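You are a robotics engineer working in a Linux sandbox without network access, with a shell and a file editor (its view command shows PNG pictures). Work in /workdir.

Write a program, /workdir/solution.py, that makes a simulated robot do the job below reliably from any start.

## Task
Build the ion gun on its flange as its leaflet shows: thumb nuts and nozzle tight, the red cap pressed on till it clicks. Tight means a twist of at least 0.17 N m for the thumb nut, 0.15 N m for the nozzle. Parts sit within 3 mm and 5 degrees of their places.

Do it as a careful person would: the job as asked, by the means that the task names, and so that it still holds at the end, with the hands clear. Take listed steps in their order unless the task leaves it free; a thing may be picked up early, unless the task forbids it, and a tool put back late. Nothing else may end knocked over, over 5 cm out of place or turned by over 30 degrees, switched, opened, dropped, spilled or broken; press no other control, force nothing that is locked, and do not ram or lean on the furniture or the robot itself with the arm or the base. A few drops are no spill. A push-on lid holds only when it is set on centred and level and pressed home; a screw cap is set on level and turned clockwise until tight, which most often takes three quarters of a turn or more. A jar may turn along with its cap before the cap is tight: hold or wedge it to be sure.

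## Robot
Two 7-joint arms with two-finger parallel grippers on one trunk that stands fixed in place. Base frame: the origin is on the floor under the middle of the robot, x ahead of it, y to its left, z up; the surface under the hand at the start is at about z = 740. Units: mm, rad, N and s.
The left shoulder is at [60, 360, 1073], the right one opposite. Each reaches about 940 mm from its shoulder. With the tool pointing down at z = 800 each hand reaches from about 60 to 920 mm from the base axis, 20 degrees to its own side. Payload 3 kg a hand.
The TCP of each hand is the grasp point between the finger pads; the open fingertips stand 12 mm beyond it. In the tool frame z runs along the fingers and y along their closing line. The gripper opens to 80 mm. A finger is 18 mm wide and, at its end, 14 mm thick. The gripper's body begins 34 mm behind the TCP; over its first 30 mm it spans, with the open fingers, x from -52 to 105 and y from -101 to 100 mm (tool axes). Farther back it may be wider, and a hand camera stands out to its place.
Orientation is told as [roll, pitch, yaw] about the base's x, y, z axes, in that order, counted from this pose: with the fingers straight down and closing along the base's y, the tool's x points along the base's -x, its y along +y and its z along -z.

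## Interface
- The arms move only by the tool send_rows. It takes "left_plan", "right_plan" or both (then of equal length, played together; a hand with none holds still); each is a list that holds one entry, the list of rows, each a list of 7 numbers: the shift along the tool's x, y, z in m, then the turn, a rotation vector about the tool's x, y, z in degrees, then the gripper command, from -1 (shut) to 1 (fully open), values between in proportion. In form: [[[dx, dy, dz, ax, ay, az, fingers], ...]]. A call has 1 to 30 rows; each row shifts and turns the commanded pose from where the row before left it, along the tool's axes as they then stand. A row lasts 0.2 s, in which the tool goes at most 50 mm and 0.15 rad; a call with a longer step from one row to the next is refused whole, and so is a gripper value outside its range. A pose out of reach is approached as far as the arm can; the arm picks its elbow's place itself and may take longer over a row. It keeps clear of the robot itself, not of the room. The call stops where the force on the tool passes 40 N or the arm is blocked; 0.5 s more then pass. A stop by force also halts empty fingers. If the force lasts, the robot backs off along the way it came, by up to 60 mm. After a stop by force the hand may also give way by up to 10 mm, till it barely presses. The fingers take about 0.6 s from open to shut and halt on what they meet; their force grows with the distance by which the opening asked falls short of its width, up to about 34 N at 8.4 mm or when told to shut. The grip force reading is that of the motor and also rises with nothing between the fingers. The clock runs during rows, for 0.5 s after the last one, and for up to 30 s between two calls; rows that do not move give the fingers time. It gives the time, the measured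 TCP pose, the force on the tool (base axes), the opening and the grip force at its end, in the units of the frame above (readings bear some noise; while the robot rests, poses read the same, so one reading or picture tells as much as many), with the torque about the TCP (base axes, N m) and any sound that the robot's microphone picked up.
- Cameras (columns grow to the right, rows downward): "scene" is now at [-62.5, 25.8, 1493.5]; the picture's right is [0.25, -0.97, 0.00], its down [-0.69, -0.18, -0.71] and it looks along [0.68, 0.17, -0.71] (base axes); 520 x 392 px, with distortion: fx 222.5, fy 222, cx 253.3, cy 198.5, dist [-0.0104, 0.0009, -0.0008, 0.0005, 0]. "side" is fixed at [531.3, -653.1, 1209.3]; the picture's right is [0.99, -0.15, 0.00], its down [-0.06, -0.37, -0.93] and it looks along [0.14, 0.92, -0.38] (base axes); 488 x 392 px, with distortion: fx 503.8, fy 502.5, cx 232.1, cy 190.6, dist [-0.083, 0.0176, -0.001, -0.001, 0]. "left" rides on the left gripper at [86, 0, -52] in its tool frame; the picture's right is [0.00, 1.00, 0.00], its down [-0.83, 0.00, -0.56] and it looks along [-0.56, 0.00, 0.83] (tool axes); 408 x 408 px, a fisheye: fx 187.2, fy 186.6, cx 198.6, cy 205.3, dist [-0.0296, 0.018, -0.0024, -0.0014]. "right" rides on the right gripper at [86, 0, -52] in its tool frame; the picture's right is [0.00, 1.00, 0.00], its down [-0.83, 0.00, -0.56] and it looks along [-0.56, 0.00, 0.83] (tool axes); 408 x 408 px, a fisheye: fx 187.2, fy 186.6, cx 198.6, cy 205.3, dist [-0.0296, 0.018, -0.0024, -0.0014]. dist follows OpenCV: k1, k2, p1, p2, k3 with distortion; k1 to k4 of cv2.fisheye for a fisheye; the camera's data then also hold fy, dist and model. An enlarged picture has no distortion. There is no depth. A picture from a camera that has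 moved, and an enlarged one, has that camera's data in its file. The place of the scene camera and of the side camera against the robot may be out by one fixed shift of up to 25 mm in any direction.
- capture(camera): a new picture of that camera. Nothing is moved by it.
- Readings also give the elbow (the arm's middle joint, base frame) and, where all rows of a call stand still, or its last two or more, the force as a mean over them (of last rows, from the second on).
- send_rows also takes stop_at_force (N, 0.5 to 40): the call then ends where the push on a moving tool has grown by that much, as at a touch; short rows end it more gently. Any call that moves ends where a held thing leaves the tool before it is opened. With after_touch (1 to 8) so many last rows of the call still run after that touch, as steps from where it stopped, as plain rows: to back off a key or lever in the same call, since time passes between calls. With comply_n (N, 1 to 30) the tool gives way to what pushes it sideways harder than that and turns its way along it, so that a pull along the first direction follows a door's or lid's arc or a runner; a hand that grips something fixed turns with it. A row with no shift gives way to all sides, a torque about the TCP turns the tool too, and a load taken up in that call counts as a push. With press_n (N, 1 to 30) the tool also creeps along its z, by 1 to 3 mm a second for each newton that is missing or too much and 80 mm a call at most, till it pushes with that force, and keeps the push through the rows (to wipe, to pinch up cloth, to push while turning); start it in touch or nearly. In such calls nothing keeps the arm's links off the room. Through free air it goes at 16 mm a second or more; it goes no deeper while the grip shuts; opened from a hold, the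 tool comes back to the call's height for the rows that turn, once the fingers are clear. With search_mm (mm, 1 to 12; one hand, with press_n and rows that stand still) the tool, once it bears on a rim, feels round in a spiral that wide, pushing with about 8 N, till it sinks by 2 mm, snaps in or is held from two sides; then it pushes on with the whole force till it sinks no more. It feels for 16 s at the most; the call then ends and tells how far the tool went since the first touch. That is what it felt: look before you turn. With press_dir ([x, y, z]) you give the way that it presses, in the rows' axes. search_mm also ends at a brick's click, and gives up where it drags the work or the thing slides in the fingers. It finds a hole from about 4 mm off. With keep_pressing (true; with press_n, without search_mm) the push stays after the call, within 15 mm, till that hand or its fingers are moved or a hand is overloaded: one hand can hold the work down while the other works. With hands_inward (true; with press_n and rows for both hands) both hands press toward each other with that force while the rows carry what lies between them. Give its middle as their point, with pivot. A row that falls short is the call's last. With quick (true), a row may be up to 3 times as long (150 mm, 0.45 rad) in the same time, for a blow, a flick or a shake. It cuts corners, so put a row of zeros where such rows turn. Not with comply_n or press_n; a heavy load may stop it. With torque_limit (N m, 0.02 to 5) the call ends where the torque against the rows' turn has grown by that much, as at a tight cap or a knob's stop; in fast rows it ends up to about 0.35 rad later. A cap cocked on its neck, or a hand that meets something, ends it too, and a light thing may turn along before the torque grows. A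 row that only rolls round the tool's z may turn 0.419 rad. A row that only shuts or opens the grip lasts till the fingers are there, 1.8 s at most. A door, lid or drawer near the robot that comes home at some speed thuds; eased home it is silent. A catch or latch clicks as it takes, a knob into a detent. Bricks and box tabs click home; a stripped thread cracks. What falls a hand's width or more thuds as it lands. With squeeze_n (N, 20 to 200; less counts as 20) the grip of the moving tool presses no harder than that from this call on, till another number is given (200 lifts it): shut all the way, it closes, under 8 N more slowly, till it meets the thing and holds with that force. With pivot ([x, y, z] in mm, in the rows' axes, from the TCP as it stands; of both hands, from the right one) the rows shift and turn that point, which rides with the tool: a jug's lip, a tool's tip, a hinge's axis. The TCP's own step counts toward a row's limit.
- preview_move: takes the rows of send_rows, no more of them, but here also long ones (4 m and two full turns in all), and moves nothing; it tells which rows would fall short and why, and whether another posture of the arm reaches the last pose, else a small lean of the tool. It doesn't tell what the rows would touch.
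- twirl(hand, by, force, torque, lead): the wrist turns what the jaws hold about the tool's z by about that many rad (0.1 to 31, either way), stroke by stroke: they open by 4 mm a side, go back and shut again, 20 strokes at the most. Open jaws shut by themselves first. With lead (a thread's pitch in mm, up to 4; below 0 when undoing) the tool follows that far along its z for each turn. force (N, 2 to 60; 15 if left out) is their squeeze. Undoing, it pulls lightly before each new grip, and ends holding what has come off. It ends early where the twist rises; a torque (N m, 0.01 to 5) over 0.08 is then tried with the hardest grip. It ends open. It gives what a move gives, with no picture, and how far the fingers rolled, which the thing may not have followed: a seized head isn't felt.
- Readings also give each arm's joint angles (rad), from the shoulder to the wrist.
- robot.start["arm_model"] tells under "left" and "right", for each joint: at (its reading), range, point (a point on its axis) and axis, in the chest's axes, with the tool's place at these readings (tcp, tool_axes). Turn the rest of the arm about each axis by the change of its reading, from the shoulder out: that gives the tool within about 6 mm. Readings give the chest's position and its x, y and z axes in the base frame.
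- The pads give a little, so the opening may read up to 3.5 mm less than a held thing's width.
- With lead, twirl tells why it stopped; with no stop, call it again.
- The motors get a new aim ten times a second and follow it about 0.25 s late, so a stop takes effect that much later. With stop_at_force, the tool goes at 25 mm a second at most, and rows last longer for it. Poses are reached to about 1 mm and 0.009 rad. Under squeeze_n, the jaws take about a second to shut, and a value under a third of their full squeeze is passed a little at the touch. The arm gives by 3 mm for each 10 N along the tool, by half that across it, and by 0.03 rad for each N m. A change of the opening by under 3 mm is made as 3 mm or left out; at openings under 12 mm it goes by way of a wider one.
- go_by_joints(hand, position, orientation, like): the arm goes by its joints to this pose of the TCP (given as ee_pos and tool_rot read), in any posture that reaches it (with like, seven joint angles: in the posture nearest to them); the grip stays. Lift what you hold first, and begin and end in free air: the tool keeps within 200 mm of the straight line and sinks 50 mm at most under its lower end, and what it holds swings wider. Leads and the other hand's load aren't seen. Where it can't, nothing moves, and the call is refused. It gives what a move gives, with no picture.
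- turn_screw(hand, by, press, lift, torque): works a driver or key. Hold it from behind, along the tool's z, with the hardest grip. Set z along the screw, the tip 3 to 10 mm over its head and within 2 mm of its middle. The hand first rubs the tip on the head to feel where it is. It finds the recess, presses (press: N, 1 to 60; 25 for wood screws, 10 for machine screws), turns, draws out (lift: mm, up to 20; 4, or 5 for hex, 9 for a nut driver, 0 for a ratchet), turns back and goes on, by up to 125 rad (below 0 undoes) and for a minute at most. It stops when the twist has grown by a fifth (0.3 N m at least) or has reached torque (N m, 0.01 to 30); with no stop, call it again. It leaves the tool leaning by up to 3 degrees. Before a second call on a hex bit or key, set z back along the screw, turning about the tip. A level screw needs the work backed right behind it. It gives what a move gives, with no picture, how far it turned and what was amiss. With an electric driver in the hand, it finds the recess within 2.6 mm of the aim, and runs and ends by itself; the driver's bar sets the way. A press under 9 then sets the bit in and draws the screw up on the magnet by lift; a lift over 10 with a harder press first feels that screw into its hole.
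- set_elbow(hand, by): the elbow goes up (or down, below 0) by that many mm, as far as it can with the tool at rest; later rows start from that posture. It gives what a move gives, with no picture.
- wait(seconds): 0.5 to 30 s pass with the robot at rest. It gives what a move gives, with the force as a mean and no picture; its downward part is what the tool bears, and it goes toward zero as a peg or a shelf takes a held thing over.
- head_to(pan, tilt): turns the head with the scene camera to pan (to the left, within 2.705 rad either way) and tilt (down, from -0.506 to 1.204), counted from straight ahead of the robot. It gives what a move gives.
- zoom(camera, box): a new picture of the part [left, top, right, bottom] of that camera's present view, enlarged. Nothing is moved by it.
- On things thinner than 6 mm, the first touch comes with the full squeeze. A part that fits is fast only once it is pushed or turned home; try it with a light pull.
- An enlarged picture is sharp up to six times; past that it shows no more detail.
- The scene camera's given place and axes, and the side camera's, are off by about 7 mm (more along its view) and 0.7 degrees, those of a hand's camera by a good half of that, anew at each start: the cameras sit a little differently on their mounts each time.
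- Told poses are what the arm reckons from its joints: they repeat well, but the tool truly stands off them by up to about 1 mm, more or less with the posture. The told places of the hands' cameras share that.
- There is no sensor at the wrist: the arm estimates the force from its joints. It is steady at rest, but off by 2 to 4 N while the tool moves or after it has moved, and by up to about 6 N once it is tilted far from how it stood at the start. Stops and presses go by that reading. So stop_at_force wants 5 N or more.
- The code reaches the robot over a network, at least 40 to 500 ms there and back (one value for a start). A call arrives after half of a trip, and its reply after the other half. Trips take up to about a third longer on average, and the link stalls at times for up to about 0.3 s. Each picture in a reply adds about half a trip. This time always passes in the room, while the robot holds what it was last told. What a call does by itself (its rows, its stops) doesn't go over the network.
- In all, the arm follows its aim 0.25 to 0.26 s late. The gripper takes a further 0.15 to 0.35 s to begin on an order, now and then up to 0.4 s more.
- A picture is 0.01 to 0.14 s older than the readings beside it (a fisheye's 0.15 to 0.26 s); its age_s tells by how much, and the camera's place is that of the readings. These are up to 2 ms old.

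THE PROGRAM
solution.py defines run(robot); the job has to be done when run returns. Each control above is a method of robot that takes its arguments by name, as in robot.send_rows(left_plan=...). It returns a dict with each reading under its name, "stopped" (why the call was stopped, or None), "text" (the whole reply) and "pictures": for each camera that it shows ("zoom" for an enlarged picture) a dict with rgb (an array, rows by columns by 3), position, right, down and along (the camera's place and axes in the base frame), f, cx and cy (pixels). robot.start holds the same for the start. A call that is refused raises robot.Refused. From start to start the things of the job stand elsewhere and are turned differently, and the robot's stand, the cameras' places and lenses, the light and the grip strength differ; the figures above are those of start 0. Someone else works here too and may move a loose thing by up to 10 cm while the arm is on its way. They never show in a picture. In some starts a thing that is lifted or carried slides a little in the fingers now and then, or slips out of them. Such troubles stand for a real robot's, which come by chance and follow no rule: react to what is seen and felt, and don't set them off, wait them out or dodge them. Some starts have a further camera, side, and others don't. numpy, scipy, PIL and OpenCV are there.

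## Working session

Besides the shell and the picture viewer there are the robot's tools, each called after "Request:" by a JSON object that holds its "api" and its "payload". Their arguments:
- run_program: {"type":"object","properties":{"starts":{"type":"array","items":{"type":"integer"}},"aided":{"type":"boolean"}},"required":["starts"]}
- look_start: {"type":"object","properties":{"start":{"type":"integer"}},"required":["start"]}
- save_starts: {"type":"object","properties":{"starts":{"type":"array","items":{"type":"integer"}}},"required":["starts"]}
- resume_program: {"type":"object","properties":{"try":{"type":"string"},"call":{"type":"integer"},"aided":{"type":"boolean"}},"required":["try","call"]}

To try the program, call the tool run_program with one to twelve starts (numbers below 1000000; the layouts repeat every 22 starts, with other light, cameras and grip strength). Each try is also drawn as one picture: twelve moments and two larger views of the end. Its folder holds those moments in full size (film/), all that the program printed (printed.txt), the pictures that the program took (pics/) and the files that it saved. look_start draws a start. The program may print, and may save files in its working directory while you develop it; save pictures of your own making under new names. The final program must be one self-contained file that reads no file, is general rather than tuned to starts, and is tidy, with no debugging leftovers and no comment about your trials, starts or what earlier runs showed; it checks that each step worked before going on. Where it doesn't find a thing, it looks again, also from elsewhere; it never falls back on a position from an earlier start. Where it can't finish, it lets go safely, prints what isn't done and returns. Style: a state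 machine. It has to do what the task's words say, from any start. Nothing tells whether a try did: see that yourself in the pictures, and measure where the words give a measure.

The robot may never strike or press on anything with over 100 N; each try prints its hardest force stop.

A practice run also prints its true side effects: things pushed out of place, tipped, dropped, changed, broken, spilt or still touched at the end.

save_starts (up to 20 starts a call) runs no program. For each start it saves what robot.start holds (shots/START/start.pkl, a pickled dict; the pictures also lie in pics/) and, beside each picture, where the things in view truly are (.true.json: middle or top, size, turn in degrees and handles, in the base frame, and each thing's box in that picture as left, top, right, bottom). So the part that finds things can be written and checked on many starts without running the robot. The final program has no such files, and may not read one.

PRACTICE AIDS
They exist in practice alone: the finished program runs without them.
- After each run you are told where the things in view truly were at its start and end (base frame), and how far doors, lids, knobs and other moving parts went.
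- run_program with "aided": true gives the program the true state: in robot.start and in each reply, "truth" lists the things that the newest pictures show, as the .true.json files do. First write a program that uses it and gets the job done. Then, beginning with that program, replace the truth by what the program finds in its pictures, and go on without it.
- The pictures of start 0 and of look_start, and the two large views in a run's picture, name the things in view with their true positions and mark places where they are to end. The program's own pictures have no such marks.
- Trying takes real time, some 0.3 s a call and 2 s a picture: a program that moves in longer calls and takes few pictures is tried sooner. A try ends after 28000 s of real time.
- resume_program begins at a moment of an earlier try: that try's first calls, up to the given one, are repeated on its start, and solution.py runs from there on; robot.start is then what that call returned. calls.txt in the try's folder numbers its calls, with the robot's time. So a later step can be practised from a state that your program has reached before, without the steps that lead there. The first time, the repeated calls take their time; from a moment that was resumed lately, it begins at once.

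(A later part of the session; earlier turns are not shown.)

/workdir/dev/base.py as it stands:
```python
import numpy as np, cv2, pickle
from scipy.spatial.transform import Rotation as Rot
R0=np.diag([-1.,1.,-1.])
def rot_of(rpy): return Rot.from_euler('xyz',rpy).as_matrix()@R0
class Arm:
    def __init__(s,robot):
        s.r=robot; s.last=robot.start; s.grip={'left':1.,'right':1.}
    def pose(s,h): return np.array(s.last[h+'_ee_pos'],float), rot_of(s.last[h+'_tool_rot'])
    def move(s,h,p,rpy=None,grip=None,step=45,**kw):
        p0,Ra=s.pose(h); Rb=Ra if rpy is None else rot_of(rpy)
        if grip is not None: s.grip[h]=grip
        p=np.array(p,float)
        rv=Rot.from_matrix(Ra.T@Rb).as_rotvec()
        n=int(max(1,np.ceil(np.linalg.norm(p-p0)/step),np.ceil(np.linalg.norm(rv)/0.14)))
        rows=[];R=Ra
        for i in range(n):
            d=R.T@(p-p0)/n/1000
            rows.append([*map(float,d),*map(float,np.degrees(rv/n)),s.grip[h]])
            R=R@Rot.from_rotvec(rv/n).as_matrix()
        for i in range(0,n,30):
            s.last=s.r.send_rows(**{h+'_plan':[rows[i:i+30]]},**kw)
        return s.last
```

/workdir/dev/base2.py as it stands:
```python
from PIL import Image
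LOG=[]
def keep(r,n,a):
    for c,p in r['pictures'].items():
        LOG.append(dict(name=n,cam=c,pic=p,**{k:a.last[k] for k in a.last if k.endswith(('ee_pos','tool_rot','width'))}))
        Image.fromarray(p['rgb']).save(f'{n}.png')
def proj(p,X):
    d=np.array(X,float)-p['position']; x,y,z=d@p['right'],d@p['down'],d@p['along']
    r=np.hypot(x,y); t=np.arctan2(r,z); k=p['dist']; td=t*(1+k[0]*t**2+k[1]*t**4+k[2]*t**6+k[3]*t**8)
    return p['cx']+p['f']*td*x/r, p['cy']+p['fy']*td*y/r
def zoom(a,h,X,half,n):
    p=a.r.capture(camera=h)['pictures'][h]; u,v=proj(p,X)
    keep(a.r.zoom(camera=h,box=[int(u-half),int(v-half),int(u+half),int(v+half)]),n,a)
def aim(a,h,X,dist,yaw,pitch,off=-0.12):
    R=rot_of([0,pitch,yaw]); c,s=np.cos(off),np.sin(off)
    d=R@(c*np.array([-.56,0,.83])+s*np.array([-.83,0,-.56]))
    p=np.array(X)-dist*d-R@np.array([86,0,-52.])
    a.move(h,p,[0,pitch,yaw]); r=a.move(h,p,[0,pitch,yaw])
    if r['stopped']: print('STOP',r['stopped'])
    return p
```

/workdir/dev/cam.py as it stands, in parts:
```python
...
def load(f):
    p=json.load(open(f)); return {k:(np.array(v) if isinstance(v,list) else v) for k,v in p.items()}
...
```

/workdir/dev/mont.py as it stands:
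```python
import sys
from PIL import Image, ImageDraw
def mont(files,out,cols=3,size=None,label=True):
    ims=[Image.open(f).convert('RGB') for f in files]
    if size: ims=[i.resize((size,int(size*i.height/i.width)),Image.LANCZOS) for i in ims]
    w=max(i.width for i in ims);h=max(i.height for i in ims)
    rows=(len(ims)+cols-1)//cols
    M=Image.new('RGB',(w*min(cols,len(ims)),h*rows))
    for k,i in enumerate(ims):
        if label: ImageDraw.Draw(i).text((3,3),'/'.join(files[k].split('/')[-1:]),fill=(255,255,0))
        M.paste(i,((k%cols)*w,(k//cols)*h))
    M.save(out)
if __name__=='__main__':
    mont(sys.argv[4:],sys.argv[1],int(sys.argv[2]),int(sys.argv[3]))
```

Request:
{"api": "run_program", "payload": {"starts": [0]}}

```text
start 0: the program ran to its end; ended at 51 s after 41 calls; force stops 0; side effects: none; picture: runs/007_start0/film.png
truly, at the start (base frame, mm): ring magnet middle [565.0, 434.0, 757.0], turned -24.0 degrees; cathode middle [641.0, 311.0, 757.0], turned 114.0 degrees; long spacer middle [652.0, 85.0, 764.0], turned 168.0 degrees; long spacer middle [561.0, 364.0, 764.0], turned 175.0 degrees; long spacer middle [778.0, 68.0, 764.0], turned 18.0 degrees; anode plate middle [660.0, 426.0, 759.0], turned 10.0 degrees; medium spacer middle [686.0, 351.0, 760.0], turned -69.0 degrees; medium spacer middle [604.0, 306.0, 760.0], turned 40.0 degrees; medium spacer middle [808.0, 74.0, 760.0], turned 153.0 degrees; extractor plate middle [767.0, 478.0, 758.0], turned -90.0 degrees; short spacer middle [661.0, -33.0, 758.0], turned 157.0 degrees; short spacer middle [583.0, 51.0, 758.0], turned -89.0 degrees; short spacer middle [868.0, -6.0, 746.0], turned 57.0 degrees; front plate middle [762.0, 358.0, 758.0],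 turned -90.0 degrees; aperture insert middle [577.0, 487.0, 759.0], turned -175.0 degrees; thumb nut middle [660.0, -85.0, 750.0], turned -66.0 degrees
truly, at the end (base frame, mm): ring magnet middle [565.0, 434.0, 757.0], turned -24.0 degrees; cathode middle [641.0, 311.0, 757.0], turned 114.0 degrees; long spacer middle [652.0, 85.0, 764.0], turned 168.0 degrees; long spacer middle [561.0, 364.0, 764.0], turned 175.0 degrees; long spacer middle [778.0, 68.0, 764.0], turned 18.0 degrees; anode plate middle [660.0, 426.0, 759.0], turned 10.0 degrees; medium spacer middle [686.0, 351.0, 760.0], turned -69.0 degrees; medium spacer middle [604.0, 306.0, 760.0], turned 40.0 degrees; medium spacer middle [808.0, 74.0, 760.0], turned 153.0 degrees; extractor plate middle [767.0, 478.0, 758.0], turned -90.0 degrees; short spacer middle [661.0, -33.0, 758.0], turned 157.0 degrees; short spacer middle [583.0, 51.0, 758.0], turned -89.0 degrees; short spacer middle [868.0, -6.0, 746.0], turned 57.0 degrees; front plate middle [762.0, 358.0, 758.0], turned -90.0 degrees; aperture insert middle [577.0, 487.0, 759.0], turned -175.0 degrees; thumb nut middle [660.0, -85.0, 750.0], turned -66.0 degrees
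91.4, 232.0, 900.1] [0.0, 0.0, 0.0] [-0.7, 0.4, -0.1] 80.1 None
[0, 0.001, 0, 0, 0, 0, 1] 2 24.1 [691.2, 233.1, 900.1] [0.0, 0.0, 0.002] [-0.8, 0.3, -0.2] 80.1 None
[0, -0.001, 0, 0, 0, 0, 1] 2 25.3 [691.4, 232.0, 899.9] [0.0, 0.0, 0.0] [-1.2, 0.5, -0.1] 80.1 None
[0, 0, 0.0005, 0, 0, 0, 1] 2 26.5 [691.3, 232.1, 899.9] [0.0, 0.0, 0.002] [-1.3, 0.6, -0.2] 80.1 None
[0, 0, -0.0005, 0, 0, 0, 1] 2 27.6 [691.3, 232.1, 899.9] [0.0, 0.0, 0.002] [-1.2, 0.5, -0.1] 80.1 None
[0, 0, 0, 0, 0, 0.2, 1] 2 28.8 [691.3, 232.1, 899.9] [0.0, 0.0, 0.002] [-1.2, 0.6, -0.1] 80.1 None
[0, 0, 0, 0, 0, 0.2, 1] 2 30.0 [691.3, 232.1, 899.9] [0.0, 0.0, -0.009] [-1.4, 0.8, -0.1] 80.1 None
[0, 0, 0, 0, 0, -0.2, 1] 2 31.2 [691.3, 232.1, 899.9] [0.0, 0.0, -0.009] [-1.4, 0.8, 0.0] 80.1 None
[0, 0, 0, 0, 0, 0.5, 1] 2 32.4 [691.3, 232.1, 899.9] [0.0, 0.0, -0.009] [-1.3, 0.7, -0.1] 80.1 None
[0, 0, 0, 0, 0, -0.5, 1] 2 33.5 [691.3, 232.1, 899.9] [0.0, 0.0, -0.009] [-1.4, 0.7, 0.1] 80.1 None
[0, 0, 0, 0, 0.2, 0, 1] 2 34.7 [691.3, 232.1, 899.9] [0.0, 0.0, -0.009] [-1.3, 0.8, 0.0] 80.1 None
[0, 0, 0, 0, 0.2, 0, 1] 2 35.9 [691.4, 232.1, 899.9] [-0.002, 0.009, 0.002] [-2.1, 0.9, 0.3] 80.1 None
[0, 0, 0, 0, -0.2, 0, 1] 2 37.0 [691.4, 232.1, 899.9] [-0.002, 0.009, 0.0] [-2.0, 0.8, 0.3] 80.1 None
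[0, 0, 0, 0, 0.5, 0, 1] 2 38.2 [691.4, 232.1, 899.9] [-0.002, 0.009, 0.0] [-2.1, 0.9, 0.3] 80.1 None
[0, 0, 0, 0, -0.5, 0, 1] 2 39.4 [691.4, 232.1, 899.9] [-0.002, 0.009, 0.0] [-2.0, 0.8, 0.2] 80.1 None
[0, 0, 0.005, 0, 0, 0, 1] 3 40.8 [691.7, 232.0, 895.3] [-0.002, 0.009, 0.0] [-2.5, 0.5, 1.2] 80.1 None
[0, 0, 0.005, 0, 0, 0, 1] 3 42.1 [691.7, 232.0, 890.3] [-0.002, 0.009, 0.0] [-1.3, 0.7, 1.3] 80.1 None
[0, 0, 0.005, 0, 0, 0, 1] 3 43.5 [692.0, 232.0, 885.0] [-0.002, 0.009, 0.0] [-1.0, 0.3, 0.9] 80.1 None
[0, 0, 0.005, 0, 0, 0, 1] 3 44.9 [691.8, 231.9, 880.0] [-0.002, 0.009, 0.0] [-0.5, -0.2, 0.7] 80.1 None
real 47.317145109176636
0 right hand would fall short: row 1 (row 1: the arm is stretched; short by 96.0 mm and 0.0 rad; no clear posture reaches the last pose from here) ['stopped', 'text', 'right hand would fall short', 'pictures']
20 right hand would fall short: row 1 (row 1: the arm is stretched; short by 36.0 mm and 0.052 rad; no clear posture reaches the last pose from here) ['stopped', 'text', 'right hand would fall short', 'pictures']
35 every row is in reach ['stopped', 'text', 'every row is in reach', 'pictures']
45 every row is in reach ['stopped', 'text', 'every row is in reach', 'pictures']
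```

```bash
cd /workdir; head -17 runs/007_start0/printed.txt | cut -c1-140
```

```text
[689.4, 233.0, 900.7] [0.0, 0.0, 0.002]
[0, 0, 0, 0, 0, 0, 1] 1 6.3 [689.6, 231.7, 899.8] [0.0, 0.0, 0.002] [-2.0, 0.8, -0.5] 80.1 None
[0, 0, 0, 0, 0, 0, 1] 1 7.3 [689.7, 231.7, 899.8] [0.0, 0.0, 0.002] [-1.7, 1.0, -0.1] 80.1 None
[0, 0, 0, 0, 0, 0, 1] 1 8.3 [689.7, 231.7, 899.8] [0.0, 0.0, 0.002] [-1.7, 1.0, 0.0] 80.1 None
[0, 0, 0, 0, 0, 0, 1] 5 10.1 [689.7, 231.7, 899.8] [0.0, 0.0, 0.002] [-1.7, 1.0, -0.1] 80.1 None
[0.0002, 0, 0, 0, 0, 0, 1] 2 11.2 [689.7, 231.7, 899.8] [0.0, 0.0, 0.002] [-1.8, 1.0, -0.1] 80.1 None
[0.0002, 0, 0, 0, 0, 0, 1] 2 12.4 [689.7, 231.7, 899.8] [0.0, 0.0, 0.002] [-1.7, 0.9, -0.1] 80.1 None
[0.0005, 0, 0, 0, 0, 0, 1] 2 13.6 [688.8, 231.6, 900.2] [0.0, 0.0, 0.0] [-2.0, 0.9, -0.1] 80.1 None
[-0.0005, 0, 0, 0, 0, 0, 1] 2 14.8 [689.8, 231.8, 899.8] [0.0, 0.0, 0.002] [-2.4, 0.6, -0.2] 80.1 None
[0.001, 0, 0, 0, 0, 0, 1] 2 15.9 [688.9, 231.6, 899.9] [0.0, 0.0, 0.0] [-2.4, 0.7, -0.2] 80.1 None
[-0.001, 0, 0, 0, 0, 0, 1] 2 17.1 [690.0, 231.9, 899.7] [0.0, 0.0, 0.002] [-2.3, 0.5, 0.0] 80.1 None
[-0.002, 0, 0, 0, 0, 0, 1] 2 18.3 [691.5, 232.1, 899.9] [0.0, 0.0, 0.002] [-1.9, -0.1, -0.1] 80.1 None
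[0, 0.0002, 0, 0, 0, 0, 1] 2 19.4 [691.4, 232.1, 900.0] [0.0, 0.0, 0.002] [-1.9, -0.2, -0.1] 80.1 None
[0, 0.0002, 0, 0, 0, 0, 1] 2 20.6 [691.4, 232.1, 900.0] [0.0, 0.0, 0.002] [-1.9, -0.2, 0.0] 80.1 None
[0, 0.0005, 0, 0, 0, 0, 1] 2 21.8 [691.1, 233.1, 900.3] [0.0, 0.0, 0.002] [-1.1, -0.1, 0.0] 80.1 None
[0, -0.0005, 0, 0, 0, 0, 1] 2 22.9 [691.4, 232.0, 900.1] [0.0, 0.0, 0.0] [-0.7, 0.4, -0.1] 80.1 None
[0, 0.001, 0, 0, 0, 0, 1] 2 24.1 [691.2, 233.1, 900.1] [0.0, 0.0, 0.002] [-0.8, 0.3, -0.2] 80.1 None
```

```bash
cd /workdir
mkdir -p src; cat > src/a_head.py <<'EOF'
"""Builds the ion gun on its flange, in the order of its leaflet.

Parts are found by matching their outlines in the hand cameras' pictures. Each
one is picked up, stood upright on a free spot if need be, measured in the
fingers, fitted and checked. Units are mm, rad and N.
"""
from dataclasses import dataclass, field
from itertools import product

import cv2
import numpy as np
from scipy.optimize import least_squares
from scipy.spatial import cKDTree
from scipy.spatial.transform import Rotation

DEG = np.pi / 180
UP = np.array([0.0, 0.0, 1.0])


# --------------------------------------------------------------------------- geometry

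def turn(vector):
    return Rotation.from_rotvec(vector).as_matrix()


def turn_y(angle):
    c, s = np.cos(angle), np.sin(angle)
    return np.array([[c, 0, s], [0, 1, 0], [-s, 0, c]])


def turn_z(angle):
    c, s = np.cos(angle), np.sin(angle)
    return np.array([[c, -s, 0], [s, c, 0], [0, 0, 1]])


def polar(radius, angle, z=0.0):
    return np.array([radius * np.cos(angle), radius * np.sin(angle), z])


def unit(v):
    return v / np.maximum(np.linalg.norm(v, axis=-1, keepdims=True), 1e-9)


def wrap(angle, period=2 * np.pi):
    return (angle + period / 2) % period - period / 2


def grid(*axes):
    return np.stack(np.meshgrid(*axes, indexing="ij"), -1)


@dataclass
class Frame:
    """A place and an orientation; maps its own coordinates to those outside."""
    pos: np.ndarray
    rot: np.ndarray = field(default_factory=lambda: np.eye(3))

    def __call__(self, points):
        return np.asarray(points) @ self.rot.T + self.pos

    def __matmul__(self, other):
        return Frame(self(other.pos), self.rot @ other.rot)

    def local(self, points):
        return (np.asarray(points) - self.pos) @ self.rot

    def inverse(self):
        return Frame(-self.pos @ self.rot, self.rot.T)

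    def shifted(self, by):
        return Frame(self.pos + by, self.rot)

    @property
    def axis(self):
        return self.rot[:, 2]

    @property
    def tilt(self):
        return float(np.arccos(np.clip(self.rot[2, 2], -1, 1)))

    @property
    def heading(self):
        return float(np.arctan2(self.rot[1, 0], self.rot[0, 0]))


TOOL_DOWN = np.diag([-1.0, 1.0, -1.0])


def tool_rot(yaw, pitch):
    """Tool axes with a level closing line. A positive pitch lifts the camera's side."""
    return turn_z(yaw) @ turn_y(pitch) @ TOOL_DOWN


EOF
cat > dev/survey0.py <<'EOF'
def look(a,h,X,radius,n):
    p,R=a.pose(h); d=R.T@(np.array(X)-p)-[86,0,-52]
    c=np.array([[0,1,0],[-.827,0,-.562],[-.562,0,.827]])@d
    t=np.arctan2(np.hypot(*c[:2]),c[2]); P=a.r.start['pictures'][h]
    uv=np.array([P['cx'],P['cy']])+P['f']*t*c[:2]/np.hypot(*c[:2]); half=max(34,P['f']*np.arctan(radius/np.linalg.norm(d)))
    keep(a.r.zoom(camera=h,box=[int(v) for v in np.clip(np.r_[uv-half,uv+half],0,408)]),n,a)
def still(a,h,n=2): a.last=a.r.send_rows(**{h+'_plan':[[[0,0,0,0,0,0,a.grip[h]]]*n]})
def run(robot):
    a=Arm(robot)
    a.move('right',[520,-480,1030],[0,0,0])
    for y in (160,320,480,640):
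        a.move('left',[646,y,1030],[0,0,0]); still(a,'left')
        look(a,'left',[600,y,750],145,f's{y}n'); look(a,'left',[800,y,750],145,f's{y}f')
    for y in (-480,-320,-160,0):
        a.move('right',[646,y,1030],[0,0,0]); still(a,'right')
        look(a,'right',[600,y,750],145,f's{y}n'); look(a,'right',[800,y,750],145,f's{y}f')
    pickle.dump(LOG,open('log.pkl','wb'))
EOF
cat dev/base.py dev/base2.py dev/survey0.py > solution.py
```

```text
(no output)
```

Request:
{"api": "run_program", "payload": {"starts": [7,10]}}

```text
start 7: the program ran to its end; ended at 23 s after 33 calls; force stops 0; side effects: none; picture: runs/008_start7/film.png
truly, at the start (base frame, mm): ring magnet middle [554.0, 44.0, 754.0], turned 107.0 degrees; cathode middle [647.0, 331.0, 757.0], turned 62.0 degrees; long spacer middle [543.0, -27.0, 746.0], turned 98.0 degrees; long spacer middle [687.0, 270.0, 764.0], turned 131.0 degrees; long spacer middle [782.0, -55.0, 764.0], turned -176.0 degrees; anode plate middle [541.0, 412.0, 756.0], turned 45.0 degrees; medium spacer middle [597.0, 70.0, 760.0], turned 164.0 degrees; medium spacer middle [577.0, 233.0, 760.0], turned 135.0 degrees; medium spacer middle [867.0, -70.0, 748.0], turned -20.0 degrees; extractor plate middle [757.0, 358.0, 758.0], turned -88.0 degrees; short spacer middle [593.0, -201.0, 758.0], turned -115.0 degrees; short spacer middle [679.0, -163.0, 758.0], turned -153.0 degrees; short spacer middle [851.0, -213.0, 746.0], turned -16.0 degrees; front plate middle [757.0, 238.0, 758.0], turned -88.0 degrees; aperture insert middle [539.0, 149.0, 747.0], turned -71.0 degrees; thumb nut middle [783.0, -219.0, 750.0], turned 135.0 degrees
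truly, at the end (base frame, mm): ring magnet middle [554.0, 44.0, 754.0], turned 107.0 degrees; cathode middle [647.0, 331.0, 757.0], turned 62.0 degrees; long spacer middle [543.0, -27.0, 746.0], turned 98.0 degrees; long spacer middle [687.0, 270.0, 764.0], turned 131.0 degrees; long spacer middle [782.0, -55.0, 764.0], turned -176.0 degrees; anode plate middle [541.0, 412.0, 756.0], turned 45.0 degrees; medium spacer middle [597.0, 70.0, 760.0], turned 164.0 degrees; medium spacer middle [577.0, 233.0, 760.0], turned 135.0 degrees; medium spacer middle [867.0, -70.0, 748.0], turned -20.0 degrees; extractor plate middle [757.0, 358.0, 758.0], turned -88.0 degrees; short spacer middle [593.0, -201.0, 758.0], turned -115.0 degrees; short spacer middle [679.0, -163.0, 758.0], turned -153.0 degrees; short spacer middle [851.0, -213.0, 746.0], turned -16.0 degrees; front plate middle [757.0, 238.0, 758.0], turned -88.0 degrees; aperture insert middle [539.0, 149.0, 747.0], turned -71.0 degrees; thumb nut middle [783.0, -219.0, 750.0], turned 135.0 degrees

start 10: the program ran to its end; ended at 25 s after 33 calls; force stops 0; side effects: none; picture: runs/008_start10/film.png
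truly, at the start (base frame, mm): ring magnet middle [700.0, 88.0, 757.0], turned -176.0 degrees; cathode middle [575.0, 23.0, 757.0], turned -169.0 degrees; long spacer middle [652.0, 129.0, 764.0], turned 21.0 degrees; long spacer middle [602.0, -143.0, 764.0], turned -109.0 degrees; long spacer middle [798.0, -196.0, 764.0], turned -22.0 degrees; anode plate middle [606.0, 255.0, 759.0], turned 165.0 degrees; medium spacer middle [604.0, 104.0, 760.0], turned 134.0 degrees; medium spacer middle [638.0, -179.0, 760.0], turned -14.0 degrees; medium spacer middle [839.0, -233.0, 748.0], turned -4.0 degrees; extractor plate middle [798.0, 205.0, 758.0], turned -96.0 degrees; short spacer middle [718.0, -310.0, 758.0], turned 7.0 degrees; short spacer middle [735.0, -211.0, 758.0], turned 109.0 degrees; short spacer middle [602.0, -243.0, 758.0], turned -80.0 degrees; front plate middle [780.0, 86.0, 758.0], turned -96.0 degrees; aperture insert middle [546.0, 183.0, 747.0], turned -157.0 degrees; thumb nut middle [577.0, -358.0, 750.0], turned -138.0 degrees
truly, at the end (base frame, mm): ring magnet middle [700.0, 88.0, 757.0], turned -176.0 degrees; cathode middle [575.0, 23.0, 757.0], turned -169.0 degrees; long spacer middle [652.0, 129.0, 764.0], turned 21.0 degrees; long spacer middle [602.0, -143.0, 764.0], turned -109.0 degrees; long spacer middle [798.0, -196.0, 764.0], turned -22.0 degrees; anode plate middle [606.0, 255.0, 759.0], turned 165.0 degrees; medium spacer middle [604.0, 104.0, 760.0], turned 134.0 degrees; medium spacer middle [638.0, -179.0, 760.0], turned -14.0 degrees; medium spacer middle [839.0, -233.0, 748.0], turned -4.0 degrees; extractor plate middle [798.0, 205.0, 758.0], turned -96.0 degrees; short spacer middle [718.0, -310.0, 758.0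], turned 7.0 degrees; short spacer middle [735.0, -211.0, 758.0], turned 109.0 degrees; short spacer middle [602.0, -243.0, 758.0], turned -80.0 degrees; front plate middle [780.0, 86.0, 758.0], turned -96.0 degrees; aperture insert middle [546.0, 183.0, 747.0], turned -157.0 degrees; thumb nut middle [577.0, -358.0, 750.0], turned -138.0 degrees
```

```bash
cd /workdir; ls runs
```

```text
002_start1
003_start0
004_start0
005_start0
006_start0
007_start0
008_start10
008_start7
```

```bash
cd /workdir; python3 dev/mont.py /tmp/m.png 4 380 runs/008_start7/s{-160,0,160,320}n.png runs/008_start7/s{-160,0,160,320}f.png runs/008_start10/s{-320,-160,0,160}n.png runs/008_start10/s{-320,-160,0,160}f.png; cat runs/008_start7/pics/00[34]_zoom.json
```

```text
{"position": [560.1, 160.2, 1083.0], "right": [0.0006, 1.0, 0.0001], "down": [0.8269, -0.0006, 0.5623], "along": [0.5623, -0.0001, -0.8269], "f": 305.6, "cx": 205.7, "cy": 429.7, "age_s": 0.222}
```

View /tmp/m.png

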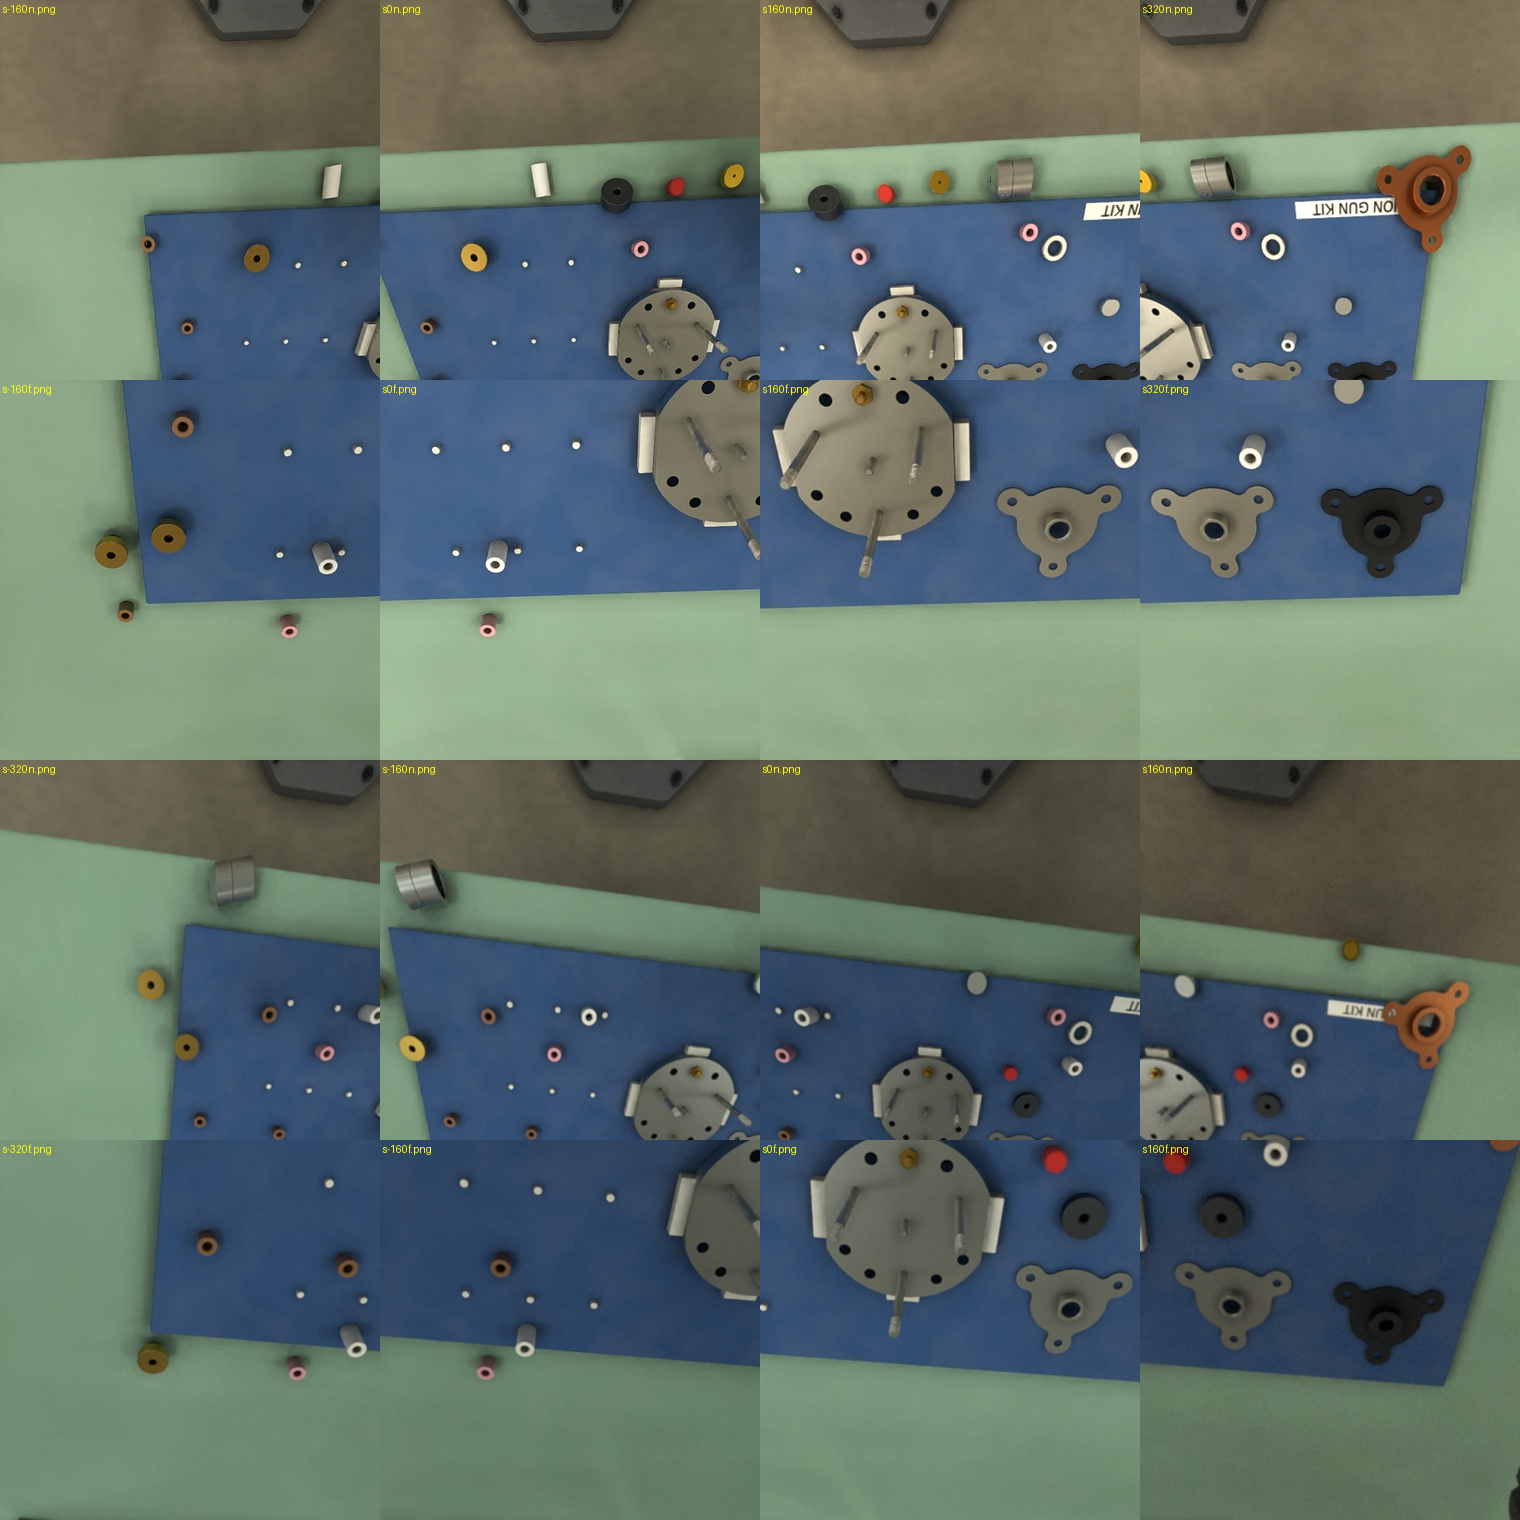

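```bash
cd /workdir; python3 - <<'EOF'
import numpy as np,pickle,cv2
np.set_printoptions(precision=2,suppress=True,linewidth=170)
for s in range(20):
    d=pickle.load(open(f'shots/{s}/start.pkl','rb')); o=[]
    for c in ('left','right'):
        im=cv2.GaussianBlur(d['pictures'][c]['rgb'].astype(np.float32),(0,0),1)[120:270,60:350].reshape(-1,3)+4
        a=np.log(im[:,0]/im[:,1]); b=np.log(im[:,2]/im[:,1])
        m=(b>.15)&(a<-.15); t=(a<-.1)&(b<0)&(im[:,1]>80)
        o+=[np.median(a[m]),np.median(b[m]),np.median(a[t]),np.median(b[t]),np.median(im[m,1]),np.median(im[t,1])]
    print(s,np.array(o))
EOF
```

```text
0 [ -0.32   0.34  -0.19  -0.19  74.21 140.53  -0.31   0.34  -0.17  -0.19  76.03 154.43]
1 [ -0.29   0.32  -0.17  -0.21  79.4  150.8   -0.29   0.25  -0.15  -0.28  73.97 141.5 ]
2 [ -0.27   0.32  -0.15  -0.21  70.44 134.24  -0.29   0.34  -0.15  -0.2   74.07 146.75]
3 [ -0.32   0.37  -0.2   -0.16  74.29 139.66  -0.34   0.37  -0.21  -0.16  76.19 152.03]
4 [ -0.29   0.3   -0.15  -0.22  85.18 160.87  -0.31   0.3   -0.17  -0.21  97.27 188.47]
5 [ -0.32   0.27  -0.18  -0.25  81.78 153.87  -0.32   0.31  -0.17  -0.22  84.86 169.2 ]
6 [ -0.36   0.38  -0.23  -0.15  67.71 129.54  -0.35   0.38  -0.21  -0.17  66.   132.91]
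7 [ -0.3    0.3   -0.15  -0.22  89.76 166.73  -0.31   0.31  -0.16  -0.21  83.28 164.58]
8 [ -0.27   0.29  -0.15  -0.24  77.56 143.97  -0.31   0.32  -0.17  -0.22  74.82 145.45]
9 [ -0.27   0.3   -0.14  -0.24  61.55 119.64  -0.28   0.31  -0.16  -0.23  76.88 147.64]
10 [ -0.32   0.32  -0.19  -0.22  64.76 122.21  -0.35   0.33  -0.21  -0.2   69.34 139.98]
11 [ -0.29   0.33  -0.16  -0.2   62.77 120.26  -0.29   0.34  -0.15  -0.21  56.85 115.3 ]
12 [ -0.27   0.28  -0.14  -0.26  73.76 137.4   -0.32   0.33  -0.18  -0.21  67.47 128.49]
13 [ -0.32   0.36  -0.19  -0.16  93.65 173.18  -0.38   0.39  -0.24  -0.13  90.16 175.47]
14 [ -0.29   0.34  -0.17  -0.19  71.03 135.95  -0.29   0.36  -0.16  -0.18  74.97 143.13]
15 [ -0.29   0.32  -0.17  -0.22  64.35 122.92  -0.29   0.32  -0.16  -0.21  76.95 156.01]
16 [ -0.3    0.32  -0.16  -0.23  59.55 115.26  -0.32   0.32  -0.19  -0.21  68.64 140.71]
17 [ -0.28   0.3   -0.16  -0.22  81.64 151.47  -0.29   0.32  -0.16  -0.21  87.71 168.12]
18 [ -0.3    0.3   -0.17  -0.23  76.57 142.77  -0.27   0.27  -0.12  -0.26  74.81 148.41]
19 [ -0.28   0.32  -0.16  -0.21  75.55 140.78  -0.31   0.33  -0.18  -0.21  74.64 142.42]
```

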